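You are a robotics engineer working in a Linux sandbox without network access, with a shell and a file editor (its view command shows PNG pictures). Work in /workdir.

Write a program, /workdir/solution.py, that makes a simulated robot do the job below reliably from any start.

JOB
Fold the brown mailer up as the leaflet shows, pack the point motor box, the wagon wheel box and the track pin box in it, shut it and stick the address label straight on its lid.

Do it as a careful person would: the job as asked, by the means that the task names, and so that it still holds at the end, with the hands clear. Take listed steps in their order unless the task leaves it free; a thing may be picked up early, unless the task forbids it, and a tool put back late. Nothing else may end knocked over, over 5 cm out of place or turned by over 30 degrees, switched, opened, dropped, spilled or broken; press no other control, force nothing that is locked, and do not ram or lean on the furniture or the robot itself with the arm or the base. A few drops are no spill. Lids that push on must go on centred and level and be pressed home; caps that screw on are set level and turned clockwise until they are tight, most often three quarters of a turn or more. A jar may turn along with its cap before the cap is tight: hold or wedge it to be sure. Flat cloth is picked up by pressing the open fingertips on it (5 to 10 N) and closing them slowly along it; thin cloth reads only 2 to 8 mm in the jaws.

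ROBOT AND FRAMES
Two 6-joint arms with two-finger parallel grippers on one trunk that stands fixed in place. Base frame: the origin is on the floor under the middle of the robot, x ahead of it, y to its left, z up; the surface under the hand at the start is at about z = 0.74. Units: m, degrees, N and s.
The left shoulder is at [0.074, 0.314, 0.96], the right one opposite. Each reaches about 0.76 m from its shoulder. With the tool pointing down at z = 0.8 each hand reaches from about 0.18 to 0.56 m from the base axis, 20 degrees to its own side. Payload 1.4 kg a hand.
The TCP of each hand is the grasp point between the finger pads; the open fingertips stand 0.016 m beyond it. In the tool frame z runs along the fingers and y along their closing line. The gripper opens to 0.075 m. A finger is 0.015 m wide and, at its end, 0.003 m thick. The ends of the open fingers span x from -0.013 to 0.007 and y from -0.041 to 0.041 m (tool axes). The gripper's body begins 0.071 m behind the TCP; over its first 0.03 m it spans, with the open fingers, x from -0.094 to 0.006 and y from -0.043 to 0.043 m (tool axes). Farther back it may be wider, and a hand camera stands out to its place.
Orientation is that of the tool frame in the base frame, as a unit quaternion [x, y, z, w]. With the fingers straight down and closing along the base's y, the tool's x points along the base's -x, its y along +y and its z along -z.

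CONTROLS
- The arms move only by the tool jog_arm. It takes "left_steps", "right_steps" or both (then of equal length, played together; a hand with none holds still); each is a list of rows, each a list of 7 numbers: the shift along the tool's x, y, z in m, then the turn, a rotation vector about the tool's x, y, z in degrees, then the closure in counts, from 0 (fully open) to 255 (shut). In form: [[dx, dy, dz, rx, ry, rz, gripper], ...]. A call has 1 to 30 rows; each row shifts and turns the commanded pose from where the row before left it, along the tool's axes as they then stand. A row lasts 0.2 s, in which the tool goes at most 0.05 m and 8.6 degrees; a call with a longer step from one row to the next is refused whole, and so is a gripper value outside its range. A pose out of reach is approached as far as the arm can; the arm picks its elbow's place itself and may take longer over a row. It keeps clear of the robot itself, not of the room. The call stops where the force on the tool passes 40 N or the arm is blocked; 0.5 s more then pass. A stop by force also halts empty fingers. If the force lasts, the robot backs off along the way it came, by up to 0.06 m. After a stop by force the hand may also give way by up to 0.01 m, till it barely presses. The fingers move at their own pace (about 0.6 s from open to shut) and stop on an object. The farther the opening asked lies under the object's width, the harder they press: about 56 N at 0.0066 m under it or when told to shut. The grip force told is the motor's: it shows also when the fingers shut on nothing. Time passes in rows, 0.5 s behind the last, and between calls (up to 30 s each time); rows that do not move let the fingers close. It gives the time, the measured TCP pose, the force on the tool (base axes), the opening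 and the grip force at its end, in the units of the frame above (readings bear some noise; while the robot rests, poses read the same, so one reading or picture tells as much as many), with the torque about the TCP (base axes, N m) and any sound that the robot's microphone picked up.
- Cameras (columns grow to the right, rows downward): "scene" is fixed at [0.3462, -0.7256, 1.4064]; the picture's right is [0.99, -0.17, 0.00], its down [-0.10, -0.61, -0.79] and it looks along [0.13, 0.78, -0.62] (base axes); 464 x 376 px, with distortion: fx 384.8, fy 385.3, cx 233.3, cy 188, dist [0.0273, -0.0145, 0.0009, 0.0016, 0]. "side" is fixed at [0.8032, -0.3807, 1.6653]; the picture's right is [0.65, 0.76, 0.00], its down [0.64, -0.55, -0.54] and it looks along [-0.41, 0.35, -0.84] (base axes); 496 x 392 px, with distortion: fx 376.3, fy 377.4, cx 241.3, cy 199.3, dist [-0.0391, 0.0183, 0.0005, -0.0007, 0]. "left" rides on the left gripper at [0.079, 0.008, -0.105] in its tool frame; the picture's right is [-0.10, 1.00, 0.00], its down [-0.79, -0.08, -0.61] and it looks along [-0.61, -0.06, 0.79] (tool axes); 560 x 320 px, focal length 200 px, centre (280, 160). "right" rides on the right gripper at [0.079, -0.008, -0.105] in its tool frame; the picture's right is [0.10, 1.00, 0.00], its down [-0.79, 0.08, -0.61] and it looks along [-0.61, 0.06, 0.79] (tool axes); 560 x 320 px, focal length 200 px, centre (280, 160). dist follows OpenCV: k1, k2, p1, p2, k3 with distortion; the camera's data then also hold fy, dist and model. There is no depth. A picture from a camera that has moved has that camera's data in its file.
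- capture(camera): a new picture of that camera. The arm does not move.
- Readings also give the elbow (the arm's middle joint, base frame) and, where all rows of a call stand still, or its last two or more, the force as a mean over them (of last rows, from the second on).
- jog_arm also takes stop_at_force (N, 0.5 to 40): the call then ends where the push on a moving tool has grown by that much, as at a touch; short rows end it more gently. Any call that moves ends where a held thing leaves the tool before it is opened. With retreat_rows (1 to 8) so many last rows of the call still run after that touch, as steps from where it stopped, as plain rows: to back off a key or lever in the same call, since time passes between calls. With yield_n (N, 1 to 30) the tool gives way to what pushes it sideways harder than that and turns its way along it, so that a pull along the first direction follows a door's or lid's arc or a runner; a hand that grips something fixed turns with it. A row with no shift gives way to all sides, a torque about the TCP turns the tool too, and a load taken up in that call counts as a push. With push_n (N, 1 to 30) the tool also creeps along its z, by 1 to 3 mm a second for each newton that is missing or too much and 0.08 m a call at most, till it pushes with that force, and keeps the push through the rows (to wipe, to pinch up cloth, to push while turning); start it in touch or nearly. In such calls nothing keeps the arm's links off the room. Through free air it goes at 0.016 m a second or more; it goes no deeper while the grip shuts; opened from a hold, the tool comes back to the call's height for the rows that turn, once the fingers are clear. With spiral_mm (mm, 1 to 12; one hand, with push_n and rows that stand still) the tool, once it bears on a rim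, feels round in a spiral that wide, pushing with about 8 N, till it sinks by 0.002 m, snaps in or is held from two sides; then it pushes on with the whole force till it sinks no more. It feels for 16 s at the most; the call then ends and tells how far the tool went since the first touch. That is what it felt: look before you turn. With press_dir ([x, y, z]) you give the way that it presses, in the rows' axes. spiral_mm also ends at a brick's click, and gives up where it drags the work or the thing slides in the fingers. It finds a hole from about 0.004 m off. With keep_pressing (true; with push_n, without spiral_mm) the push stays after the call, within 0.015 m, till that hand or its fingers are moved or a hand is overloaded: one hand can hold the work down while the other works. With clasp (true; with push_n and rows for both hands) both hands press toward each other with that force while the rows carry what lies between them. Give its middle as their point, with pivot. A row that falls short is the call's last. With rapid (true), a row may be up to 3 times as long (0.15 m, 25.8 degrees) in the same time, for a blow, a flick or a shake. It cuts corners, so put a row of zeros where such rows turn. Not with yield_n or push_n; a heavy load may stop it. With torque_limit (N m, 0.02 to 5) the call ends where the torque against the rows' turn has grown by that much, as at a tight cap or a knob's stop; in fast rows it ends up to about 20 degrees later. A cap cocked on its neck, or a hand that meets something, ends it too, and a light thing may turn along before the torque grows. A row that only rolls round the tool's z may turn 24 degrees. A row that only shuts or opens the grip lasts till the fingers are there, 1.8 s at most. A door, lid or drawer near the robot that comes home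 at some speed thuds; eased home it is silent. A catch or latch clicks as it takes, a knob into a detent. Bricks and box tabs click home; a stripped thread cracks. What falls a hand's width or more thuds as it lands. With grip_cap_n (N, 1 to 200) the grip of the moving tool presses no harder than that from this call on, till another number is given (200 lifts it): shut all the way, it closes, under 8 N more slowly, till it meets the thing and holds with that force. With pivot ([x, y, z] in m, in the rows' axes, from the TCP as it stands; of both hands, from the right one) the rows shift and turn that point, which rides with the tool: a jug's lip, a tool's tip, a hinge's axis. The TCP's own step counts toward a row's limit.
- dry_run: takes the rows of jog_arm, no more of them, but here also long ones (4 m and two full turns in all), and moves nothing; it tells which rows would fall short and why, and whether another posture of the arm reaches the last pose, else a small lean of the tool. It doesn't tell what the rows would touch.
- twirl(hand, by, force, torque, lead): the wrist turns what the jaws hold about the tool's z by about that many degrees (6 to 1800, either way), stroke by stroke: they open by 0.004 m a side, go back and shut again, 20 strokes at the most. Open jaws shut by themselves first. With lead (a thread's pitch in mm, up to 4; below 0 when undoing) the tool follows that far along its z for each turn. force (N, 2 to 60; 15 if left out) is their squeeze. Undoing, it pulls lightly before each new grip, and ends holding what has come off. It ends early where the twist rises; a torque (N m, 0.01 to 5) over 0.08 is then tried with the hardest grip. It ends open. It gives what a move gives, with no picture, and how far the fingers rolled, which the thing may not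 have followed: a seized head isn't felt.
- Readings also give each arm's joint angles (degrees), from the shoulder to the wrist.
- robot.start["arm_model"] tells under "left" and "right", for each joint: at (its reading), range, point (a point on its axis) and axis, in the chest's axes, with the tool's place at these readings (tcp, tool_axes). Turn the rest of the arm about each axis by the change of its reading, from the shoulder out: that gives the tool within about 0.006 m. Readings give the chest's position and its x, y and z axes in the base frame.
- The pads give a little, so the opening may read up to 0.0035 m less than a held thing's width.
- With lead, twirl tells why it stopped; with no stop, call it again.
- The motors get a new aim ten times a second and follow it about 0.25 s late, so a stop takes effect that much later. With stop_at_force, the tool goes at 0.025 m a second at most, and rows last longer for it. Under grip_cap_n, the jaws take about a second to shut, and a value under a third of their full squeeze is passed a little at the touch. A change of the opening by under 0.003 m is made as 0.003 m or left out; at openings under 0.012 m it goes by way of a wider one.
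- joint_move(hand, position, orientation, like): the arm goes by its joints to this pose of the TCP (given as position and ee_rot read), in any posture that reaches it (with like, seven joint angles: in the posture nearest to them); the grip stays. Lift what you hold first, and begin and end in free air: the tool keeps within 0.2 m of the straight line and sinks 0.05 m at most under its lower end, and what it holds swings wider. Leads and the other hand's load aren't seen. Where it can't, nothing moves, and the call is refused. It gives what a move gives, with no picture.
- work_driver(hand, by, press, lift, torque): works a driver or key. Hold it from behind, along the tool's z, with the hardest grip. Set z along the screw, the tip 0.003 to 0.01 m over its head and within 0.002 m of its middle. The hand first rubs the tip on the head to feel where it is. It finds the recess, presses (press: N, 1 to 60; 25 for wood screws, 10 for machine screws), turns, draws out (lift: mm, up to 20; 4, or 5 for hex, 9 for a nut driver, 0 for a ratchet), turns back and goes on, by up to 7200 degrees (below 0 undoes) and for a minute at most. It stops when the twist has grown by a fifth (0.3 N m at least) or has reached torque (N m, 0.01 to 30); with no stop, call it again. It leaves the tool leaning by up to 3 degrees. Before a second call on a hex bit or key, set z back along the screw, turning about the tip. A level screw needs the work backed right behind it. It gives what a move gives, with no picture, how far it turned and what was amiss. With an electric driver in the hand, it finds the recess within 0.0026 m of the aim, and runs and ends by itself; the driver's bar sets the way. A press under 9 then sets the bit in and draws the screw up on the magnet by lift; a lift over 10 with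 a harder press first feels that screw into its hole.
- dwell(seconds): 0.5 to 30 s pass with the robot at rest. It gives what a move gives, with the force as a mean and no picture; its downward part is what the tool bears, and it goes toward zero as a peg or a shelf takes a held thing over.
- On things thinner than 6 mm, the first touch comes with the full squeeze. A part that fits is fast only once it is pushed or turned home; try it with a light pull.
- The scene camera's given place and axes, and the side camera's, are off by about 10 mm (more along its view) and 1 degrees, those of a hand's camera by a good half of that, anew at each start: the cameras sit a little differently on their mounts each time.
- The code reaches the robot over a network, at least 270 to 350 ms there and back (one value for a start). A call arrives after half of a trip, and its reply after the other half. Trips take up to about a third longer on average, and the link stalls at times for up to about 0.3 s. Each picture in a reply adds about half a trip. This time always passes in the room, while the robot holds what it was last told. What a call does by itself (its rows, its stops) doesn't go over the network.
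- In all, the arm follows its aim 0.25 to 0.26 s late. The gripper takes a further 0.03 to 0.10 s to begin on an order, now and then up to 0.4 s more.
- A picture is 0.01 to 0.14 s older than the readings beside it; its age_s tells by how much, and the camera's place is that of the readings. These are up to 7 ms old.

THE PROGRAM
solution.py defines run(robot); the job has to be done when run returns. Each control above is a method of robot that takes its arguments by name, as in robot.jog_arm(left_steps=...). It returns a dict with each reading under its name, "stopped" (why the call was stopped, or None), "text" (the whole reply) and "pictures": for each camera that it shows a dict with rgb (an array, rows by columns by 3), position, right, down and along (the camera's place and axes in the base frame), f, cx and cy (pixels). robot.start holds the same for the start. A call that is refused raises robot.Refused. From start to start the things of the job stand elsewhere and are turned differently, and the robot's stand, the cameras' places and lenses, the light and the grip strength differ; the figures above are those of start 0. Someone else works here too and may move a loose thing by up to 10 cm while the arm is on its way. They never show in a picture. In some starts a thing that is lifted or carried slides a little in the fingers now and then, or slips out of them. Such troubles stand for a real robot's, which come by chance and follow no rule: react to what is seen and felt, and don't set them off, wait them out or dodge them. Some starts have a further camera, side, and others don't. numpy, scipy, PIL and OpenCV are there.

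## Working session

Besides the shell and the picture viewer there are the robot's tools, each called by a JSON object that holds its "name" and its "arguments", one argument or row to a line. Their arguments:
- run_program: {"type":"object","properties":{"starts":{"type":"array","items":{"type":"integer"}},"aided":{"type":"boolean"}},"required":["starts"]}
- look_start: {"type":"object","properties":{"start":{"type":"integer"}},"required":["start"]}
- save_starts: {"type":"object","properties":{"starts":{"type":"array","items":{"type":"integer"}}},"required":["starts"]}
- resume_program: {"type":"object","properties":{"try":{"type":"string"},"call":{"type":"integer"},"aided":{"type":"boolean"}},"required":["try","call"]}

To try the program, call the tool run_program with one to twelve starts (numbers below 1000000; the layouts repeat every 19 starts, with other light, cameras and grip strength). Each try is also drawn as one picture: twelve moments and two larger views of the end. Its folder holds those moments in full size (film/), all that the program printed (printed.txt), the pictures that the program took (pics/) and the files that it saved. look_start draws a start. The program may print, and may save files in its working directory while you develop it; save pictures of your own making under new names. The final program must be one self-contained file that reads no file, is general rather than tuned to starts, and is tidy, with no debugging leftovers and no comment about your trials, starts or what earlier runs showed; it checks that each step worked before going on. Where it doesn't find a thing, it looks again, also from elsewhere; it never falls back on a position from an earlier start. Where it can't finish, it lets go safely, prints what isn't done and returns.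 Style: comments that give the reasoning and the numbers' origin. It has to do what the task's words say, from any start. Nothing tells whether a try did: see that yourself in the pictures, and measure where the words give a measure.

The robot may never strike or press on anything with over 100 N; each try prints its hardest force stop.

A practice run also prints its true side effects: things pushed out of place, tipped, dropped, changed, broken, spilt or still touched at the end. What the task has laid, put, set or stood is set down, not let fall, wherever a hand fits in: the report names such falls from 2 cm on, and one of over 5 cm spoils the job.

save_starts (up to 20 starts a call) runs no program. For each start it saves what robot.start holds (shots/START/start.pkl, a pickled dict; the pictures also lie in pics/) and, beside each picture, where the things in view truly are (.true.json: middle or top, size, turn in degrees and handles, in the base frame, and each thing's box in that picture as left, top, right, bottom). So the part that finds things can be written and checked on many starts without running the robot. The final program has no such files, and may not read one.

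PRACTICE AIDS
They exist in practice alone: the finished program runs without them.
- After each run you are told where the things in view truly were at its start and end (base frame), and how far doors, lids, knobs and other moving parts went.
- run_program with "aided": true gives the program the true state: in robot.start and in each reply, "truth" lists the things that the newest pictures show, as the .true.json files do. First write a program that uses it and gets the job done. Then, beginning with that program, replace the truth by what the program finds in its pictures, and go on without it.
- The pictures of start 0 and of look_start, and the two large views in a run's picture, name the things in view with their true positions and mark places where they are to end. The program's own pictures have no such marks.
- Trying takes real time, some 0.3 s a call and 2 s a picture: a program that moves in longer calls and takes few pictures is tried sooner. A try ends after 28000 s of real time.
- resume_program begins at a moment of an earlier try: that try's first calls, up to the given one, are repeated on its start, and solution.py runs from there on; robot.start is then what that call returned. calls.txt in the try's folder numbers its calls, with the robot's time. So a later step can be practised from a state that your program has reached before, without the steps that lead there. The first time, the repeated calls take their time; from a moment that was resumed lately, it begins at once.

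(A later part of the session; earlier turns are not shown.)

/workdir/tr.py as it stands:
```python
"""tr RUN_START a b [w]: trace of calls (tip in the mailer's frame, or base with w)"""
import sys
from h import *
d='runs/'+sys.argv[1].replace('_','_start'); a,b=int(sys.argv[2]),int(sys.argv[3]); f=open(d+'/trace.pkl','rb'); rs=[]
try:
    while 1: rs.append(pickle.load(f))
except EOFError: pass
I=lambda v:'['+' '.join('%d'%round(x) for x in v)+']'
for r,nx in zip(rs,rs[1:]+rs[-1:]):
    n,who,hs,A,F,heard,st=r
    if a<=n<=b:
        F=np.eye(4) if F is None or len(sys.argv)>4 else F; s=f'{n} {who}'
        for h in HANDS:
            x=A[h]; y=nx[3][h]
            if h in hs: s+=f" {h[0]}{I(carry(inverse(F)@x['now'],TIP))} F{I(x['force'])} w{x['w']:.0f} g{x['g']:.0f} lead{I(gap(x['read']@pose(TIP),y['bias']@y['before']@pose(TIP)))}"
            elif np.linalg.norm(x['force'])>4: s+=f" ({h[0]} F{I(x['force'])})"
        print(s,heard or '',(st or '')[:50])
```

```bash
cd /workdir && ./lg 114_146 twisted last 80 190; cat body.txt; cat src/h_sides.py
```

```text
CHECK twisted 473 794s cpu41 [370 -7] -1
[475] approach 1v 0.78/139 e[-2 -0 1] back=33/32
[488] hold_back_up 2v 0.72/430 e[-2 -1 1] back=89/90
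[505] lift_side 4v 0.73/728 moved[-3 -3.3 4.3] e[-3 -2 0] TILT2 Louter=34 Ltop=8/10 RBear=88/94
[507] sunk 2v 0.75/478 e[-3 -1 -0] TILT2 back=89/89 RBear=88/94
[509] approach 1v 0.75/152 e[-1 -4 0] TILT2 RBear=88/94
 NOTE 515 left hand out of reach, approa row 4 (row 4: the arm would meet the other arm; short by 0.005 m and 2.0 degrees
 NOTE 516 left hand out of reach, approa row 2 (row 2: the arm would meet the other arm; short by 0.003 m and 1.0 degrees
 NOTE 517 left hand out of reach, approa row 1 (row 1: the arm would meet the other arm; short by 0.006 m and 3.0 degrees
 NOTE 518 left hand out of reach, approa row 1 (row 1: the arm would meet the other arm; short by 0.01 m and 4.0 degrees)
[523] sunk 2v 0.68/398 moved[-6.9 -2.2 4 ] e[1 0 0] back=89/89 RBear=88/99
 !! rolling the left side wall in: the move was stopped: left hand out of reach, approached as far as the arm can: row 1 (row 1: the arm would meet the other arm; short by 0.01 m and 4.0 deg
[527] check 4v 0.67/561 moved[-2.8 -0.7 0.3] e[-2 -1 0] Louter=47 RBear=88/99
[529] sunk 2v 0.71/414 e[-1 -0 0] back=89/89 RBear=88/99
 NOTE 530 left hand out of reach, approa row 13 (row 13: the arm would meet the robot's body; short by 0.01 m and 3.0 deg
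 NOTE 531 left hand out of reach, approa row 1 (row 1: the arm would meet the robot's body; short by 0.011 m and 3.0 degr
 NOTE 532 left hand out of reach, approa row 1 (row 1: the arm would meet the robot's body; short by 0.011 m and 2.0 degr
[537] sunk 2v 0.72/418 e[-1 -0 0] back=89/89 RBear=88/99
 !! rolling the left side wall in: the left hand finds no free way to [308 136 829]
[541] check 4v 0.69/589 e[-2 -0 1] Louter=48 RBear=88/99
[543] sunk 2v 0.72/417 e[-0 -0 0] back=89/89 RBear=88/99
 NOTE 544 left hand out of reach, approa row 13 (row 13: the arm would meet the robot's body; short by 0.017 m and 5.0 de
 NOTE 545 left hand out of reach, approa row 1 (row 1: the arm would meet the robot's body; short by 0.016 m and 6.0 degr
 NOTE 546 left hand out of reach, approa row 1 (row 1: the arm would meet the robot's body; short by 0.015 m and 6.0 degr
 !! rolling the left side wall in: the left hand finds no free way to [308 135 830]
[556] check 4v 0.73/1125 moved[-7.5 3.6 -3.4] e[-13 -1 -0] TILT38 back=43 Louter=50/50 Linner=56/31
[557] take_front 1v 0.79/374 e[-13 -0 -0] TILT38 Linner=56/31
[559] approach 1v 0.84/184 e[-14 -1 -0] TILT38 back=43/38
 bear 0 10 [-0.9 -1.5 10 ] 755.6
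[570] approach 2v 0.72/284 e[-2 0 -0] Louter=50/41 Ltop=56/64 Linner=56/35
[583] approach 1v 0.64/121 moved[1.8 -3.8 0.4] e[-1 0 0] TILT2 back=36/38 Louter=50/39 Linner=56/31
[597] hold_back_up 2v 0.66/385 e[-2 -0 1] back=89/88 Louter=50/39 Linner=56/30
[599] sunk 2v 0.67/387 e[-2 -0 1] back=89/88 Louter=50/39 Linner=56/30
 LAG 600 left [3 -8 15 -4 -1 -2] [-2 1 9] [9 8 153 -28 51 32]
[604] approach 4v 0.61/542 moved[3.9 1.9 -3 ] e[-2 -0 1] Louter=50/-1 Linner=56/46
 bias 9 left [3 -8 15 -4 -1 -2] [-2 1 9]
 LAG 605 left [-8 -11 11 -6 2 -1] [-5 -0 18] [8 12 148 -22 47 30]
[607] approach 2v 0.61/292 e[-2 -0 1] Louter=50/-1 Linner=56/78
 bear 0 12 [0.1 2.6 11.8] 774.3
[640] check 4v 0.62/545 moved[19.5 6.4 -11.6] e[-3 0 -0] LFear=88/82 Louter=44/10 RBear=88/76
[642] sunk 2v 0.62/441 moved[3.7 -1.4 -0.5] e[1 -1 -0] back=90/89 LFear=88/82 Louter=44/10 RBear=88/76
 bias 9 left [-1 8 -19 3 2 2] [0 0 -0]
[648] approach 4v 0.57/554 moved[-4.5 1.6 2.3] e[-1 -2 -0] LFear=88/82 Louter=44/10 Ltop=56/32 RBear=88/76
[700] check 4v 0.60/548 moved[8 3.1 -5.8] e[-2 0 -0] Louter=94 RBear=88/71
[705] approach 4v 0.58/642 e[-1 1 -0] RBear=88/71
[747] check 4v 0.63/569 moved[9 -0.1 -4.4] e[-3 2 1] Louter=93/11 RBear=88/66
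CHECK left 747 1423s cpu75 [408 -1] -23
[751] approach 3v 0.61/551 e[-2 0 0] RBear=88/66
 !! rolling the right side wall in: the left hand has shut to 2 mm, not on what it should hold
[768] check LOST {'Linner': 58, 'Ltop': 32, 'Louter': 12, 'LFear': 82, 'front': 80, 'back': 40}
 !! rolling the right side wall in: the mailer is not to be seen in the shape expected
[772] check LOST {'Linner': 58, 'Ltop': 32, 'Louter': 12, 'LFear': 82, 'front': 80, 'back': 40}
 !! rolling the right side wall in: the mailer is not to be seen in the shape expected
[776] check LOST {'Linner': 58, 'Ltop': 32, 'Louter': 12, 'LFear': 82, 'front': 80, 'back': 40}
 !! rolling the right side wall in: the mailer is not to be seen in the shape expected
[780] check LOST {'Linner': 58, 'Ltop': 32, 'Louter': 12, 'LFear': 82, 'front': 80, 'back': 40}
 !! rolling the right side wall in: the mailer is not to be seen in the shape expected
[784] check LOST {'Linner': 58, 'Ltop': 32, 'Louter': 12, 'LFear': 82, 'front': 80, 'back': 40}
 !! rolling the right side wall in: the mailer is not to be seen in the shape expected
[788] check LOST {'Linner': 58, 'Ltop': 32, 'Louter': 12, 'LFear': 82, 'front': 80, 'back': 40}
 !! rolling the right side wall in: the mailer is not to be seen in the shape expected
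[792] check LOST {'Linner': 58, 'Ltop': 32, 'Louter': 12, 'LFear': 82, 'front': 80, 'back': 40}
 !! rolling the right side wall in: the mailer is not to be seen in the shape expected
lib.Defeat: rolling the right side wall in

survey(job)
mode=int(job.frame[0,3]*7)%4; log('MODE',mode); real=H.lib.lift_side
def forced(job,hand):
    H.lib.lift_side=real; real(job,hand); job.rig.grasp('right',5,may_stop=True); job.rig.grasp('right',0,may_stop=True)
if mode==1: H.lib.lift_side=forced
>fold_ends


# ---------------------------------------------------------------- the double side walls

def side_angles(hand, outer, roll):
    """A side wall with its outer leaf at `outer`, and its two upper creases bent by `roll` in all."""
    return {hand + " outer": outer, hand + " top": roll / 2, hand + " inner": roll / 2}


def on_leaf(hand, angles, x, r, z=0.0):
    """A point of a side wall's inner leaf, r from its crease and z over its underside, in the mailer's frame."""
    return carry(unfold(angles)[hand + " inner"], (x, SIDE[hand] * (HALF_Y + WALL + STRIP + r), z))


def scoop_key(hand, point, depth=0.0):
    """The hand, 30 mm open and leaning outward, with its outer pad so deep under a point of the mailer's frame."""
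    k = SIDE[hand]
    return fork(point, -32 * k, 0, 0, TIP + (0, 15 * k, -depth))


def lift_side(job, hand, x=-15):
    """Scoop the inner leaf up, pinch it and stand the whole wall up once, so that a finger will get behind it.

    The other hand heels the mailer over meanwhile, which lifts the leaf's edge some 35 mm off the table.
    """
    rig, k, holder = job.rig, SIDE[hand], job.arms[other_hand(hand)]
    edge, upright = on_leaf(hand, job.angles, x, INNER), holder.true(holder.aim_q)
    heel = np.interp(edge[2], (0, 35), (6.5, 0))

    def beside(out, up=0):
        return job.frame @ scoop_key(hand, (x, edge[1] + k * out, max(edge[2] - 10, 8) + up))

    def scooped(outer, roll, depth):
        return job.frame @ scoop_key(hand, on_leaf(hand, side_angles(hand, outer, roll), x, INNER), depth)

    def held(outer, roll, pitch=24):
        point = on_leaf(hand, side_angles(hand, outer, roll), x, INNER - 20, CARD / 2)
        return job.frame @ fork(point, -k * (90 - outer - roll), pitch)

    job.approach(hand, lambda: beside(12, 8), 30)
    rig.go(holder.name, about(carry(job.frame, (0, -k * HALF_Y, 0)), job.frame[:3, 0], k * heel) @ upright, speed=40, slack=15)
    rig.go(hand, beside(6), beside(-7), *([scooped(5, 16, 12)] if edge[2] < 30 else []), speed=50)
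    rig.go(holder.name, upright, speed=40, slack=15)
    rig.go(hand, scooped(8, 34, 14), held(10, 48, 0), speed=50)
    rig.pinch(hand, 0.8, 6)
    rig.go(hand, held(20, 42, 5), held(40, 30, 12), held(60, 24), held(75, 20), held(90, 16), speed=70, slack=30, may_stop=True)
    rig.go(hand, held(75, 18), held(60, 20), held(48, 22), speed=80)
    job.expect(side_angles(hand, 42, 21))
    job.release(hand, 25, 35)
    job.see(hand, {hand + " outer": (0, 60), hand + " top": (0, 30)}, least=2)


# The inner fingertip's way as it rolls a side wall in: the outer leaf's angle, the roll, the hand's
# lean outward, and how far from its crease the inner leaf is pushed.
ROLL = ((27, 14, 48, 30), (45, 20, 50, 26), (65, 22, 50, 26), (85, 25, 50, 30), (90, 30, 50, 45), (90, 35, 48, 58),
        (90, 55, 38, 62), (90, 75, 26, 64), (90, 95, 16, 65), (90, 115, 12, 66), (90, 135, 8, 66), (90, 150, 4, 66),
        (90, 165, 0, 64), (90, 173, 0, 61), (90, 180, 0, 59))


def roll_key(hand, outer, roll, lean, r):
    """Pose and opening; toward the end the outer finger backs the outer leaf, so that the jaws' forces cancel."""
    k = SIDE[hand]
    point = on_leaf(hand, side_angles(hand, outer, roll), -13, r, -1 if roll > 60 else -3)
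    opening = min(OPEN, (95.5 - k * point[1]) / cosd(lean)) if roll > 80 else np.interp(outer, (27, 65), (45, OPEN))
    return fork(point, -k * lean, 25, 0, TIP - (0, k * opening / 2, 0)), opening


def sprung_key(hand, outer):
    """For a wall that has sprung half open: the outer finger lies along the outer leaf, the inner one reaches over the other."""
    k = SIDE[hand]
    point = carry(unfold({hand + " outer": outer})[hand + " outer"], (-13, k * (HALF_Y + 64), -1))
    return fork(point, -k * (90 - outer), 25, 0, TIP + (0, 32 * k, 0)), 64


def roll_side(job, hand):
    rig, outer = job.rig, job.angles[hand + " outer"]

    def key(way, out=0):
        return job.frame @ pose((0, SIDE[hand] * out, 0)) @ way[0], way[1]

    # How a sprung wall's bend is shared between its creases is not known, so the fingertip keeps off the leaf's edge.
    sprung = job.angles[hand + " top"] > 38
    ways = [roll_key(hand, *step, min(r, 59) if sprung else r) for *step, r in ROLL]
    if sprung:
        ways[:9] = [sprung_key(hand, a) for a in np.linspace(outer - 8, 90, 5)]
        job.approach(hand, lambda: withdrawn(key(ways[0], 6)[0], 25), ways[0][1])
    else:
        job.approach(hand, lambda: key(ways[0], 25)[0], ways[0][1])
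    rig.go(hand, *map(key, ways[:-5]), speed=60)
    job.expect(side_angles(hand, 90, 115))
    rig.go(hand, *map(key, ways[-5:-3]), speed=50)
    rig.go(hand, *map(key, ways[-3:]), speed=20)
    rig.grasp(hand, 7, may_stop=True)
    job.expect(side_angles(hand, 90, 180))
    rig.grasp(hand, 16, may_stop=True)


def wall_key(job, hand, z=40, x=-13, pitch=25, on=TIP):
    """Astride a finished side wall."""
    return job.frame @ fork((x, SIDE[hand] * 89.9, z), 0, pitch, 0, on)


def grip_wall(job, hand):
    job.approach(hand, lambda: wall_key(job, hand, 95), 24)
    job.rig.go(hand, wall_key(job, hand))
    job.rig.settle(hand)
    job.rig.pinch(hand, 5, 13)
    job.busy.add(hand)


def leave_wall(job, hand):
    job.rig.grasp(hand, 20, may_stop=True)
    job.rig.go(hand, wall_key(job, hand, 100), slack=20)
    job.busy.discard(hand)


def move_tray(job, goal):
    grip_wall(job, "left")
    carry_along(job, "left", lambda: wall_key(job, "left"), goal)
    leave_wall(job, "left")


UPRIGHT = 88.6      # beyond 91.5 degrees the back wall's edge is in a side wall's way, and below 85 its ear's


def hold_back_up(job):
    """The right hand holds the back wall upright by its ear."""
    goal = side_station(job, "left", -10)
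    astray, flat = goal is not job.frame, on_leaf("left", job.angles, 0, 0)[2] < 12
    # With its ears in, the blank tips back unless the left hand holds it: by the flat side wall, or by the front wall.
    if astray or not flat:
        grip = take_front(job, "left", goal, 45, (40,))
        if astray:
            carry_along(job, "left", lambda: job.frame @ grip, goal)
    elif "left" not in job.busy:
        job.hold("left", [(0, 130), (-15, 150)], 10, [ear_key(job, job.angles["back"], 0), ear_key(job, 90, 49)], [{}, {"back": 90}])
    key, angle = stroke(job, UPRIGHT + 1.3, (110, 28), (49, 46, 52, 55, 43))
    (job.release if job.arms["left"].opening > 0.8 else job.lift)("left")
    for _ in range(3):
        job.see(ranges={"back": (70, 97)}, least=2, doubt=0.8)
        if abs(job.angles["back"] - UPRIGHT) < 1.2:
            break
        angle += np.clip(UPRIGHT - job.angles["back"], -8, 8)
        job.rig.go("right", raised(key(angle), -1), speed=30, slack=15)
    if abs(job.angles["back"] - UPRIGHT) > 3:
        raise Trouble("the back wall does not stand upright")


def seat_wall(job, hand, home):
    """Press a side wall down with the palm until `home` says that its tabs are in the floor; that takes 20 to 30 N.

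    Only a hard squeeze brings the inner leaf over its slots, and only a light one lets it slide down; so the two take turns.
    """
    rig, arm = job.rig, job.arms[hand]

    def key(z):
        return wall_key(job, hand, z, 22, 40, TIP + (3, 0, 16))

    rig.go(hand, key(16), speed=50)
    rig.settle(hand, 3)
    rig.grasp(hand, 0, grip_cap_n=8)
    rig.go(hand, key(4), speed=30)
    rig.bear(hand, 12)
    for force, squeeze in ((0, 35), (22, 12), (22, 5), (30, 45), (30, 12), (33, 4), (33, 0)):
        for _ in range(6):
            if not home() and np.linalg.norm(arm.force) < force:
                rig.go(hand, raised(arm.true(arm.aim_q), -1.2), speed=25, slack=15, may_stop=True)
        if squeeze and not home():
            rig.grasp(hand, 0, grip_cap_n=squeeze, may_stop=True)
    job.expect(side_angles(hand, 90, 180))
    rig.go(hand, (key(12), 12), (key(14), 24), may_stop=True, grip_cap_n=200)
    rig.go(hand, (key(25), 30), key(90), may_stop=True)


def fold_side(job, hand, steady):
    """Roll a side wall in over the ears; `steady` has the other hand take its hold."""
    rig, (outer, top, _) = job.rig, side_angles(hand, 0, 0)
    heard, presses, mishaps = rig.clicks, [], []

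    def home():
        return rig.clicks >= heard + 2      # each of the two tabs clicks

    def sunk():
        """Whether the back wall has slipped in the right hand, so that the side wall would miss its ear."""
        if hand == "left":
            job.see(ranges={"back": (40, 97)}, least=2)
        return hand == "left" and job.angles["back"] < UPRIGHT - 7

    def work():
        if job.angles[outer] < 28:
            lift_side(job, hand)
        if job.angles[outer] > 84:
            job.approach(hand, lambda: wall_key(job, hand, 95), 24)
        elif job.angles[outer] >= 28:
            if sunk():
                raise Trouble("the back wall has sunk")
            if hand == "left" and presses == [False]:       # the back wall may lean in more than it seems to
                crease, holder = carry(job.frame, (HALF_X, 0, 0)), job.arms["right"]
                rig.go("right", about(crease, job.frame[:3, 1], 2) @ holder.true(holder.aim_q), speed=30, slack=15)
            roll_side(job, hand)
        if job.angles[outer] > 84:
            seat_wall(job, hand, home)
            presses.append(home())

    def act():
        if other_hand(hand) not in job.busy:
            steady()
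        try:
            work()
        except Trouble as trouble:      # the other hand's hold is worth keeping
            mishaps.append(trouble)
            job.let_go(hand)
            if len(mishaps) % 3 == 0 or sunk():
                raise
            print(f"rolling the {hand} side wall in: {trouble}")

    def check():
        """A wall whose tabs have missed their slots springs half open; one that stays through three presses counts as home."""
        held, rolled = "right" in job.busy or hand == "right" or home(), job.angles[top] > 50
        if not held and job.angles["back"] > 50:
            job.expect({"back": 39})
        if rolled and not home():
            job.expect(side_angles(hand, 52, 112))
        job.see(hand, {**({} if held else {"back": (28, 94)}), **({outer: (36, 94)} if rolled else {outer: (0, 70), top: (0, 60)})}, least=2)
        if job.angles[outer] > 84:
            job.expect(side_angles(hand, 90, 180))
        return job.angles[outer] > 84 and (home() or len(presses) > 2)

    job.insist(f"rolling the {hand} side wall in", act, check, 7)


def side_station(job, hand, y):
    """Close to the robot, where a hand can lean outward, and with room beside the wall for it."""
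    k = SIDE[hand]
    hands = [(scoop_key(hand, (-15, 256 * k, 8)), 30), (pose((0, 25 * k, 0)) @ roll_key(hand, *ROLL[0])[0], 45)]
    return job.station((365, y, 0), (14, 40, 5), [{"back": 90}], hands)


def fold_sides(job):
    def hold_left():
        grip_wall(job, "left")
        if "right" in job.busy:
            job.release("right")
        job.park("right")
        carry_along(job, "left", lambda: wall_key(job, "left"), side_station(job, "right", 10))

    fold_side(job, "left", lambda: hold_back_up(job))
    B_MARK(job, "left")
    fold_side(job, "right", hold_left)
    if "left" in job.busy:
        leave_wall(job, "left")
    B_MARK(job, "tray")
```

```bash
cd /workdir && python3 tr.py 114_146 470 560 200 | cut -c1-220
```

```text
470 grasp:389 release:253 (l F[-1 1 10]) r[349 -96 789] F[-1 -1 0] w16 g0 lead[0 -1 0 0 0 0]  
471 release:254 turn_front_ear:302 (l F[-1 1 11]) r[349 -97 832] F[0 1 -2] w16 g0 lead[0 0 3 0 -1 0]  
474 travel:133 approach:168 (l F[-2 1 11]) r[458 -99 820] F[-2 0 0] w22 g0 lead[-2 1 1 0 0 0]  
476 approach:175 stroke:220 (l F[0 1 11]) r[457 -99 820] F[-2 -1 0] w22 g0 lead[-1 1 1 0 0 0]  
477 settle:386 approach:176 (l F[-2 1 10]) r[453 -98 819] F[3 2 -1] w22 g0 lead[1 1 3 0 0 0]  
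478 settle:386 approach:176 (l F[-2 2 10]) r[455 -97 822] F[0 0 0] w22 g0 lead[1 1 2 0 0 0]  
479 settle:386 approach:176 (l F[-1 1 10]) r[455 -97 822] F[-1 -1 -1] w22 g0 lead[1 0 1 0 0 0]  
480 stroke:222 hold_back_up:137 (l F[-1 1 10]) r[455 -97 788] F[0 -1 0] w22 g0 lead[0 0 -1 0 0 0]  
481 settle:386 stroke:223 (l F[-1 1 10]) r[452 -97 784] F[2 0 1] w22 g0 lead[2 0 0 0 0 0]  
482 settle:386 stroke:223 (l F[-1 1 10]) r[454 -98 783] F[2 1 -1] w22 g0 lead[1 0 2 0 0 0]  
483 settle:386 stroke:223 (l F[-1 2 10]) r[454 -97 785] F[-3 -1 0] w22 g0 lead[1 -1 1 0 0 0]  
484 grasp:389 pinch:393 (l F[-1 1 10]) r[455 -98 786] F[2 0 1] w2 g59 lead[0 0 1 0 0 0]  
485 stroke:226 hold_back_up:137 (l F[1 1 9]) r[404 -99 789] F[-2 0 5] w2 g59 lead[1 1 1 0 0 0]  
486 lift:246 hold_back_up:138 l[345 145 771] F[0 0 -1] w0 g45 lead[0 0 -1 0 0 0]  
489 travel:133 approach:168 l[357 238 766] F[-1 0 0] w30 g0 lead[-2 -2 -2 0 0 0]  
491 approach:175 lift_side:40 l[357 235 766] F[-1 1 1] w30 g0 lead[-2 -2 -2 -1 0 0]  
492 settle:386 approach:176 l[355 234 764] F[0 0 0] w30 g0 lead[-2 -2 -2 -1 0 0]  
493 lift_side:41 fold_side:191 r[405 -104 790] F[0 1 2] w2 g59 lead[-1 1 1 1 0 0]  
494 lift_side:42 fold_side:191 l[354 212 769] F[-1 1 0] w30 g0 lead[0 -3 0 -1 0 0]  
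495 lift_side:43 fold_side:191 r[405 -100 791] F[-2 -1 1] w2 g59 lead[0 3 -1 0 0 1]  
496 lift_side:44 fold_side:191 l[353 191 798] F[0 3 0] w30 g1 lead[0 -5 1 -2 0 0]  
497 grasp:389 pinch:393 l[353 187 800] F[0 1 0] w2 g59 lead[0 -1 0 -1 0 0]  
498 lift_side:46 fold_side:191 l[351 79 875] F[0 3 4] w2 g60 lead[3 -12 -4 -2 -1 -2] (r F[-2 -2 6])  
499 lift_side:47 fold_side:191 l[352 156 848] F[1 1 2] w2 g59 lead[2 -4 1 -2 -1 0]  
500 grasp:389 release:253 l[354 154 848] F[0 0 0] w25 g0 lead[0 -2 0 -1 0 0]  
501 release:254 lift_side:49 l[342 163 878] F[-1 0 -1] w25 g0 lead[-2 0 0 0 0 -1]  
508 travel:133 approach:168 l[341 217 780] F[-1 0 0] w45 g0 lead[-4 -2 -2 -1 0 0]  
510 approach:175 roll_side:88 l[338 214 779] F[1 0 -1] w45 g0 lead[-1 -1 -1 0 0 0]  
511 settle:386 approach:176 l[338 213 778] F[0 0 0] w45 g0 lead[-1 -2 -1 0 0 0]  
512 settle:386 approach:176 l[338 213 778] F[0 0 0] w45 g0 lead[-1 -3 -1 -1 0 0]  
513 settle:386 approach:176 l[338 212 778] F[0 0 1] w45 g0 lead[-2 -2 -1 0 0 0]  
514 roll_side:89 fold_side:200 l[351 42 790] F[-1 1 2] w70 g0 lead[-2 0 -4 0 0 0]  
515 roll_side:91 fold_side:200 l[350 53 767] F[0 2 2] w44 g1 lead[-2 -2 -3 0 1 0]  
516 roll_side:92 fold_side:200 l[349 56 767] F[-1 2 1] w35 g1 lead[-2 -2 -5 0 0 0]  
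517 roll_side:92 fold_side:200 l[349 57 766] F[-1 2 0] w32 g1 lead[-1 -3 -5 0 0 0]  
518 roll_side:92 fold_side:200 l[348 58 766] F[-1 2 2] w26 g2 lead[-1 -4 -4 0 0 0]  
519 let_go:265 fold_side:212 l[348 55 769] F[0 -1 0] w41 g0 lead[-1 0 -3 1 0 0]  
520 let_go:272 fold_side:212 l[339 55 817] F[0 -1 1] w40 g0 lead[-2 -1 -3 1 0 0]  
521 travel:133 park:162 l[322 372 944] F[1 0 -1] w40 g0 lead[-1 -3 6 2 0 -1]  
530 travel:133 approach:168 l[324 132 819] F[1 0 -1] w64 g0 lead[-4 -1 -2 1 0 0]  
531 travel:133 approach:168 l[324 132 819] F[0 0 -1] w64 g0 lead[-2 -1 0 0 0 0]  
532 travel:133 approach:168 l[324 132 819] F[1 0 -1] w64 g0 lead[-2 -1 0 0 0 0]  
533 let_go:265 fold_side:212 l[325 133 819] F[-1 0 1] w75 g0 lead[0 -1 0 0 0 0]  
534 let_go:272 fold_side:212 l[352 132 857] F[-1 -1 -1] w75 g0 lead[-1 1 -2 0 0 0]  
535 travel:133 park:162 l[321 368 948] F[0 -1 0] w75 g0 lead[-1 2 2 1 0 0]  
544 travel:133 approach:168 l[323 135 816] F[0 0 1] w64 g0 lead[1 1 0 0 0 0]  
545 travel:133 approach:168 l[323 134 816] F[1 1 0] w64 g0 lead[1 1 0 0 0 0]  
546 travel:133 approach:168 l[323 134 816] F[0 1 0] w64 g0 lead[0 0 0 0 0 0]  
547 let_go:265 fold_side:212 l[323 134 816] F[0 0 0] w75 g0 lead[0 0 0 0 0 0]  
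548 let_go:272 fold_side:212 l[350 133 854] F[-1 0 -1] w75 g0 lead[-1 1 -1 1 0 0]  
549 travel:133 park:162 l[320 370 948] F[-1 -1 0] w75 g0 lead[0 0 2 1 0 0]  
550 let_go:265 insist:286 r[405 -100 790] F[1 1 0] w16 g0 lead[1 1 2 0 0 0]  
551 let_go:272 insist:286 r[385 -100 830] F[1 1 -2] w16 g0 lead[1 -1 2 0 0 0]  
552 travel:133 park:162 r[268 -470 948] F[-1 1 -1] w16 g0 lead[2 0 2 0 0 0]  
558 travel:133 approach:168 r[379 -149 792] F[0 0 1] w0 g46 lead[2 -2 -1 0 0 0]  
560 approach:175 hold:231 r[379 -151 790] F[-1 1 0] w0 g45 lead[2 -1 0 0 0 0]  
```

```bash
cd /workdir && cat src/b_arm.py
```

```text
# ---------------------------------------------------------------- the arms

JOINTS = [0, 1, 3, 4, 5, 6]         # the third of the seven readings is no joint
TIP = np.array([3.0, 0.0, 16.0])    # middle of the shut fingertips' end, in the tool frame
OPEN = 75.0
STRAIGHT, STRETCH = 14.0, 516.0     # the elbow's reading when upper arm and forearm are in line, and their length then

# A finger as its own camera sees it (x, thickness, z): tip, kink and shoulder on the straight
# edge that faces the camera, then two points of the sloping edge behind.
FINGER = np.array([[7.7, 1.6, 10.6], [7.7, 6.3, -15.5], [7.6, 23.9, -57.5], [-1.7, -1.1, 13.6], [-36.8, 0.4, -26.1]])

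# What the readings leave out, six numbers each: joint offsets, sag per N m of weight, shift and
# turn of the arm's foot, shift and turn of the camera's mount. The spreads follow the task's text.
ERROR_SPREAD = np.array([1.5, 1.5, 1.5, 1.5, 1.5, 1.5, 0.01, 0.1, 0.2, 1.0, 1.0, 1.0,
                         10, 10, 6, 1, 1, 1, 5, 5, 5, 0.5, 0.5, 0.5])


# Degrees that each joint lags its command per N m of load, as the force readings give it.
GIVE = np.array([0.2, 0.14, 0.15, 2.4, 2.7, 3.5])


def hand_parts(opening):
    """The hand as convex pieces in the tool frame: fingers, body, motor, camera stalk, camera."""
    parts = []
    for s in (1, -1):
        end = [(8, 0, 16), (-2, 0, 16), (8, 2, 16), (-2, 2, 16)]
        kink = [(8, 0, -13), (-27, 0, -13), (8, 6.5, -13), (-27, 4, -13)]
        root = [(8, 0, -56), (-66, 0, -56), (8, 24, -56), (-66, 20, -56)]
        foot = [(8, 0, -72), (-92, 0, -72), (8, 25, -72), (-92, 25, -72)]
        for a, b in ((end, kink), (kink, root), (root, foot)):
            parts.append((np.array(a + b, float) + (0, opening / 2, 0)) * (1, s, 1))
    ring = [(-44 + 30 * cosd(a), 30 * sind(a), z) for a in range(0, 360, 45) for z in (-101, -200)]
    return parts + [block((-94, 8), (-45, 45), (-101, -66)), np.array(ring),
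                    block((-20, 85), (-6, 6), (-122, -108)), block((70, 102), (-20, 20), (-130, -98))]


@cache
def hand_solids(opening):
    """Fingers and the rest of the hand; openings come in whole mm."""
    parts = hand_parts(opening)
    return Solid(parts[:6]), Solid(parts[6:], 12)


class Arm:
    """One arm: its kinematics as read, and the errors that turn a reading into the true pose."""

    def __init__(self, name, start):
        self.name, self.side = name, SIDE[name]
        model, chest = start["arm_model"][name], np.array(start["chest position"]) * 1000
        self.axes = unit(np.array(model["axis"])[JOINTS])
        self.points = np.array(model["point"])[JOINTS] * 1000 + chest
        self.at = np.array(model["at"], float)[JOINTS]
        self.limits = np.array(model["range"], float)[JOINTS]
        tool_axes = Rotation.from_matrix(np.array(model["tool_axes"]).T).as_matrix()
        self.tool = pose(np.array(model["tcp"]) * 1000 + chest, tool_axes)
        self.lens = inverse(self.tool) @ View(start["pictures"][name]).told
        self.twists = np.zeros((6, 4, 4))
        self.twists[:, :3, :3] = cross(np.eye(3), self.axes[:, None])
        self.twists[:, :3, 3] = cross(self.points, self.axes)
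        self.errors = np.zeros(24)
        self.trim = np.eye(4)       # what the last look or touch added; it holds near that posture only
        self.load = None            # a carried thing's solid and its pose in the tool frame
        self.take(start)
        self.command, self.aim_q = self.read, self.q
        self.bias = np.eye(4)       # by so much the robot's command differs from the one noted here
        self.grip = self.opening

    def take(self, reply):
        """Note the readings of a reply."""
        n = self.name
        self.q = np.array(reply[n + "_joint angles"], float)[JOINTS]
        self.read = pose(np.array(reply[n + "_position"]) * 1000, self.chain(self.q)[0][:3, :3])
        self.force = np.array(reply.get(n + "_mean force", reply[n + "_ft_force"]), float)
        self.opening = reply[n + "_gripper_width"] * 1000
        self.squeeze = reply[n + "_grasp_force"]

    def recount(self, command, q):
        """Count the next rows from this pose, whatever the robot has been told so far."""
        self.bias = self.bias @ self.command @ inverse(command)
        self.command, self.aim_q = command, q

    def unbias(self):
        """Before a long move through free air, where the reading is near the command: a bias holds only where it was found."""
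        sent = self.bias @ self.command
        off = np.linalg.norm(gap(sent, self.read).reshape(2, 3), axis=1)
        B_LOG("      bias", 10 - (off[0] > 9 or off[1] > 3), self.name, gap(sent, self.read).round(), self.force.round())
        self.command, self.aim_q, self.bias = sent if (off < (9, 3)).all() else self.read, self.q, np.eye(4)

    def chain(self, q):
        """Tool pose, joint axes and points on them at the joint angles q."""
        angles = (q - self.at)[:, None, None]
        T = np.eye(4) + sind(angles) * self.twists + (1 - cosd(angles)) * self.twists @ self.twists
        for k in range(1, 6):
            T[k] = T[k - 1] @ T[k]
        R = T[:, :3, :3]
        return T[5] @ self.tool, (R @ self.axes[..., None])[..., 0], (R @ self.points[..., None])[..., 0] + T[:, :3, 3]

    def weight(self, q):
        """Torque of the links' weight on each joint, with rough masses for an arm of this size."""
        T, axes, at = self.chain(q)
        middles = np.array([at[0], (at[1] + at[2]) / 2, (at[2] + at[3]) / 2, at[4], at[5], carry(T, (-35, 0, -110))])
        newtons = np.triu(np.tile([0, 14.0, 10.0, 4.5, 4.0, 7.0], (6, 1)))
        levers = (newtons @ middles - newtons.sum(1)[:, None] * at) / 1000
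        return (cross(levers, -UP) * axes).sum(1)

    def true(self, q, errors=None, weight=None):
        e = self.errors if errors is None else errors
        weight = self.weight(q) if weight is None else weight
        foot = pose(self.points[0]) @ shift(e[12:18]) @ pose(-self.points[0])
        return self.trim @ foot @ self.chain(q + e[:6] + e[6:12] * weight)[0]

    def mount(self, errors=None):
        e = self.errors if errors is None else errors
        return pose(TIP, turn(e[21:24])) @ pose(e[18:21] - TIP) @ self.lens    # turned about the tips, which it sees

    def now(self):
        """True tool pose; the position reading is finer than the joint readings, so it is kept."""
        T = self.true(self.q)
        T[:3, 3] += self.read[:3, 3] - self.chain(self.q)[0][:3, 3]
        return T

    def solve(self, target, q):
        """Joint readings that bring the tool truly to the target, and what is then still amiss (mm)."""
        q, scale = np.array(q, float), np.r_[1, 1, 1, 3, 3, 3]   # a degree counts like 3 mm
        low, high = self.ranges(target)
        for _ in range(40):
            miss = gap(self.true(q), target) * scale
            if miss @ miss < 0.003:
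                break
            T, axes, at = self.chain(q)
            J = np.r_[cross(axes, T[:3, 3] - at).T * np.pi / 180, 3 * axes.T]
            free = np.ones(6, bool)
            for _ in range(2):      # a joint at its end drops out, the others make up for it
                step = np.linalg.solve((J * free).T @ (J * free) + 0.003 * np.eye(6), (J * free).T @ miss)
                free &= ((q + step > low - 1e-6) | (q > low + 0.01)) & ((q + step < high + 1e-6) | (q < high - 0.01))
            before, q = q, np.clip(q + step * min(1, 25 / max(abs(step).max(), 1e-9)), low, high)
            if abs(q - before).max() < 0.003:
                break
        return q, np.linalg.norm(miss)

    def overreach(self, target):
        """By so many mm the arm is stretched farther toward this pose than its readings say."""
        return self.errors[12:14] @ unit(target[:2, 3] - self.points[0, :2])

    def ranges(self, target):
        """Lowest and highest joint readings. The elbow keeps 3 mm of reach in hand; the wrist needs a command beyond its reading."""
        elbow = STRAIGHT + 2 * np.degrees(np.arccos(1 - max(3 + self.overreach(target), 1.3) / STRETCH))
        return np.maximum(self.limits[:, 0] + 1.5, [-180, -90, elbow, -90, 0, -180]), self.limits[:, 1] - (1.5, 1.5, 1.5, 5, 1.5, 1.5)

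    def reach(self, target):
        """Like solve, from a seed that faces the target."""
        way = target[:2, 3] - self.points[0, :2]
        first = -self.side * np.degrees(np.arctan2(way[1], way[0]))
        return min((self.solve(target, [first, 40, 70, 55, 90, roll]) for roll in (-60, 60)), key=lambda r: r[1])

    def pressing(self, target, force, on=TIP):
        """The command under which the tool stands at the target and presses there with this force (N)."""
        q = self.solve(target, self.aim_q)[0]
        T, axes, at = self.chain(q)
        torque = cross(axes, (carry(T, on) - at) / 1000) @ force
        return target @ inverse(T) @ self.chain(q + GIVE * torque)[0]

    def links(self, q):
        """The links from the shoulder to the wrist as a string of balls: their middles and radii."""
        T, _, at = self.chain(q)
        ends = [*at[1:5], carry(T, (-44, 0, -167))]
        return (np.vstack([np.linspace(a, b, n) for a, b, n in zip(ends, ends[1:], (8, 9, 3, 3))]),
                np.repeat([45, 48, 38, 36], (8, 9, 3, 3)))

    def shape(self, q=None, opening=None):
        """The whole arm as convex pieces in the base frame."""
        q = self.q if q is None else q
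        T, _, at = self.chain(q)
        true = self.true(q)
        parts = [carry(true, p) for p in hand_parts(self.opening if opening is None else opening)]
        ball = np.r_[np.eye(3), -np.eye(3), block((-.58, .58), (-.58, .58), (-.58, .58))]
        wrist = carry(T, (-44, 0, -167))
        for a, b, radius in ((at[0], at[1], 55), (at[1], at[2], 50), (at[2], at[3], 62), (at[3], at[4], 48), (at[4], wrist, 48)):
            parts.append(np.r_[a + radius * ball, b + radius * ball] + true[:3, 3] - T[:3, 3])
        return parts


def tool(point, lean=(0, 0), facing=0.0, on=TIP):
    """Tool pose with its point `on` at `point`.

    The fingers hang down with the camera behind them, are turned by `facing` about the vertical,
    and then leant so that they point toward the level vector `lean` by as many degrees as it is long.
    """
    R = turn((lean[1], -lean[0], 0)) @ turn((0, 0, facing)) @ np.diag([-1.0, 1.0, -1.0])
    return pose(np.asarray(point, float) - R @ np.asarray(on, float), R)


def fork(point, roll=0.0, pitch=0.0, facing=0.0, on=TIP):
    """Like tool, but pitched forward within the jaws' plane, then rolled to the left, then turned."""
    R = turn((0, 0, facing)) @ turn((roll, 0, 0)) @ turn((0, -pitch, 0)) @ np.diag([-1.0, 1.0, -1.0])
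    return pose(np.asarray(point, float) - R @ np.asarray(on, float), R)


def astride(point, along, camera):
    """Tool pose with the fingertips at `point`, the fingers `along` and the camera on that side of them."""
    z = unit(along)
    y = unit(cross(z, np.asarray(camera, float)))
    R = np.array([cross(y, z), y, z]).T
    return pose(np.asarray(point, float) - R @ TIP, R)


def raised(T, height):
    return pose((0, 0, height)) @ T


def withdrawn(T, distance):
    return T @ pose((0, 0, -distance))


def shortfall(note):
    """By how many mm a move has fallen short, from the robot's note on it."""
    return 1000 * max(map(float, re.findall(r"short by ([\d.]+) m", note)), default=1)


class Rig:
    """Moves the hands through true poses and takes pictures."""

    def __init__(self, robot):
        self.robot = robot
        self.arms = {h: Arm(h, robot.start) for h in HANDS}
        self.fixed = {c: np.zeros(6) for c in ("scene", "side") if c in robot.start["pictures"]}
        self.reply, self.greys = robot.start, {}
        self.clicks = 0

    def note(self, reply):
        self.reply = reply
        self.clicks += str(reply.get("heard")).count("click")
        for arm in self.arms.values():
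            arm.take(reply)
        return reply

    def look(self, camera):
        view = View(self.robot.capture(camera=camera)["pictures"][camera])
        view.name = camera
        if camera in self.arms:
            arm = self.arms[camera]
            view.hand, view.q, view.opening = camera, arm.q, arm.opening
            view.rest = inverse(arm.chain(arm.q)[0]) @ view.told @ inverse(arm.lens)    # what the joint readings round off
            view.pose = arm.true(arm.q) @ view.rest @ arm.mount()
        else:
            view.pose = view.told @ shift(self.fixed[camera])
        for arm in self.arms.values():
            for part in arm.shape()[:8 if arm.name == camera else None]:
                cover(view, part)
        cover(view, STAND.pieces[0])
        view.hidden = cv2.dilate(view.hidden, np.ones((7, 7), np.uint8))
        if camera not in self.greys:
            self.greys[camera] = view.table_grey()
        view.balance(self.greys[camera])
        return view

    def play(self, paths, may_stop=False, **options):
        """Run paths of (joint readings, opening), one entry a row; returns why it stopped, if it did and may."""
        count = max(map(len, paths.values()))
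        paths = {hand: path + path[-1:] * (count - len(path)) for hand, path in paths.items()}
        holding = any(arm.grip < arm.opening - 1 and arm.opening > 1 for arm in map(self.arms.get, paths))
        rows = {}
        for hand, path in paths.items():
            arm = self.arms[hand]
            poses = [arm.command] + [arm.chain(q)[0] for q, _ in path[:30]]
            steps = [inverse(a) @ b for a, b in zip(poses, poses[1:])]
            rows[hand + "_steps"] = [[*map(float, step[:3, 3] / 1000), *map(float, turn_of(step)),
                                      int(round(255 * (1 - np.clip(opening / OPEN, 0, 1))))] for step, (_, opening) in zip(steps, path)]
        reply = self.note(self.robot.jog_arm(**rows, **options))
        short = None if reply["stopped"] else next((f"{k}: {reply[k]}" for k in reply if "out of reach" in k), None)
        stopped = reply["stopped"] or short
        row = re.search(r"row (\d+)", stopped or "")    # the call ends with a row that is stopped or falls short
        done = min(int(row[1]) if row else 30, count)
        for hand, path in paths.items():
            arm = self.arms[hand]
            before = path[done - 2][0] if done > 1 else arm.aim_q
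            arm.aim_q, arm.grip = path[done - 1]
            if short and short.startswith(hand):
                step = np.linalg.norm(gap(arm.chain(before)[0], arm.chain(arm.aim_q)[0])[:3])
                arm.aim_q = arm.aim_q + (before - arm.aim_q) * min(shortfall(short) / max(step, 0.1), 1)
            arm.command = arm.chain(arm.aim_q)[0]
            if reply["stopped"]:
                arm.command, arm.aim_q, arm.bias = arm.read, arm.q, np.eye(4)
        if short and ("at its end" in short or shortfall(short) < 9):
            stopped = None      # the plans stay within the joints' ranges, so this is a matter of some mm
        if stopped and "left the tool" in stopped and not holding:
            done, stopped = done - 1, None      # a false alarm: card that has brushed both pads counts as held
        if stopped and not may_stop:
            raise Trouble(f"the move was stopped: {stopped}")
        if stopped or done == count:
            return stopped
        rest = {hand: self.thin(self.arms[hand], path[done:done + 1]) + path[done + 1:] for hand, path in paths.items()}
        return self.play(rest, may_stop, **options)

    def plan(self, hand, keys, speed=120.0, spin=36.0, on=TIP, slack=6.0):
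        """Rows that lead the point `on` in straight lines through the keys: poses or (pose, opening)."""
        arm = self.arms[hand]
        q, opening, at = arm.aim_q, arm.grip, arm.true(arm.aim_q) @ pose(on)
        path = []
        for key in keys:
            target, wanted = key if isinstance(key, tuple) else (key, opening)
            target = target @ pose(on)
            d = gap(at, target)
            count = int(np.ceil(max(np.linalg.norm(d[:3]) / min(speed, 200), np.linalg.norm(d[3:]) / spin, 0.01) * 5 - 0.01))
            for i in range(1, count + 1):
                q, miss = arm.solve(between(at, target, i / count) @ pose(-on), q)
                path.append((q, opening + (wanted - opening) * i / count))
            if miss > slack:
                raise Trouble(f"the {hand} hand cannot reach {np.round(target[:3, 3])}, by {miss:.0f} mm")
            at, opening = target, wanted
        return self.thin(arm, path)

    @staticmethod
    def thin(arm, path):
        """Split rows that exceed the allowed 50 mm or 8.6 degrees, or swing a joint faster than it follows."""
        out, at, q0 = [], arm.command, arm.aim_q
        for q, opening in path:
            for count in range(max(int(np.ceil((abs(q - q0) / (12, 12, 12, 9, 9, 12)).max())), 1), 200):
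                steps = [q0 + (q - q0) * i / count for i in range(1, count + 1)]
                poses = [at] + [arm.chain(step)[0] for step in steps]
                gaps = np.array([gap(a, b) for a, b in zip(poses, poses[1:])]).reshape(-1, 2, 3)
                if (np.linalg.norm(gaps, axis=2) < (48, 8.3)).all():
                    break
            out += [(step, opening) for step in steps]
            at, q0 = poses[-1], q
        return out

    def go(self, hand, *keys, speed=120.0, on=TIP, slack=6.0, **options):
        return self.play({hand: self.plan(hand, keys, speed, on=on, slack=slack)}, **options)

    def both(self, keys, speed, slack=6.0):
        """Move both hands through their keys so that they begin and end together."""
        paths = {hand: self.plan(hand, mine, speed, slack=slack) for hand, mine in keys.items()}
        count = max(map(len, paths.values()))
        return self.play({hand: [path[i * len(path) // count] for i in range(count)] for hand, path in paths.items()})

    def wait(self, seconds):
        self.note(self.robot.dwell(seconds=seconds))

    def bear(self, hand, force):
        """Lower or raise the command until the hand bears down with this force; it takes about 3 N a mm."""
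        arm = self.arms[hand]
        for attempt in range(8):
            miss = force - arm.force[2]
            B_LOG("      bear", 10 * (attempt < 3), force, arm.force, arm.now()[2, 3])
            if abs(miss) < (1 + 0.12 * force) * max(1, attempt / 3):
                return
            self.go(hand, raised(arm.true(arm.aim_q), -np.clip(miss / 3, -4, 4)), speed=25, slack=15)
        raise Trouble(f"the {hand} hand feels nothing to bear on")

    def touch(self, hand, target, on=TIP, force=6.0):
        """Set the point `on` down where the target has it touch, and take the height felt for the true one."""
        arm = self.arms[hand]
        self.go(hand, arm.pressing(target, -force * UP, on), speed=25, on=on, slack=15, may_stop=True)
        self.bear(hand, force)
        error = carry(target, on)[2] - carry(arm.now(), on)[2]
        arm.trim = raised(arm.trim, error)
        q = arm.solve(arm.pressing(arm.now(), -arm.force[2] * UP, on), arm.q)[0]
        arm.recount(arm.chain(q)[0], q)
        return error

    def skim(self, hand, target):
        """Go to a pose close over the table, whose height the fingertips feel first."""
        tips = block((-2, 8), np.outer((-0.5, 0.5), self.arms[hand].grip + np.array([0, 4])).ravel(), [16])
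        lowest = min(tips, key=lambda tip: carry(target, tip)[2])
        height = carry(target, lowest)[2] - TABLE
        if height < 7:
            self.go(hand, raised(target, 4 - height), speed=50)
            self.touch(hand, raised(target, -height), lowest, 4)
        self.go(hand, raised(target, max(0.8 - height, 0)), speed=50)
        self.settle(hand)

    def settle(self, hand, within=0.8, tries=3):
        """In free air, take out what the joints' friction has left between command and reading."""
        arm = self.arms[hand]
        wanted, q = arm.chain(arm.aim_q)[0], arm.aim_q
        for _ in range(tries):
            miss = gap(arm.read @ pose(TIP), wanted @ pose(TIP))
            if np.linalg.norm(miss[:3]) < within and np.linalg.norm(miss[3:]) < 1:
                break
            if np.linalg.norm(arm.force) > 5:      # it is in touch after all, and would only press harder
                break
            arm.recount(arm.read, arm.q)
            self.play({hand: self.thin(arm, [(q, arm.grip)])})

    def grasp(self, hand, opening, **options):
        return self.play({hand: [(self.arms[hand].aim_q, opening)]}, **options)

    def pinch(self, hand, least, most, **options):
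        """Shut the jaws and check by their opening that they hold what they should."""
        self.grasp(hand, 0, **options)
        if not least <= self.arms[hand].opening <= most:
            raise Trouble(f"the {hand} hand has shut to {self.arms[hand].opening:.0f} mm, not on what it should hold")


def cover(view, part):
    """Mark the pixels that a convex piece covers; what lies behind the lens is cut off first."""
    depth = view.depth(part) - 5
    ahead, behind = part[depth > 0], part[depth <= 0]
    if len(ahead):
        t = (depth[depth > 0][:, None] / (depth[depth > 0][:, None] - depth[depth <= 0][None]))[..., None]
        cut = (ahead[:, None] + t * (behind[None] - ahead[:, None])).reshape(-1, 3)
        uv = np.clip(view.pixels(np.r_[ahead, cut]), -2e4, 2e4)
        cv2.fillConvexPoly(view.hidden, cv2.convexHull(np.round(uv).astype(np.int32)), 1)
```

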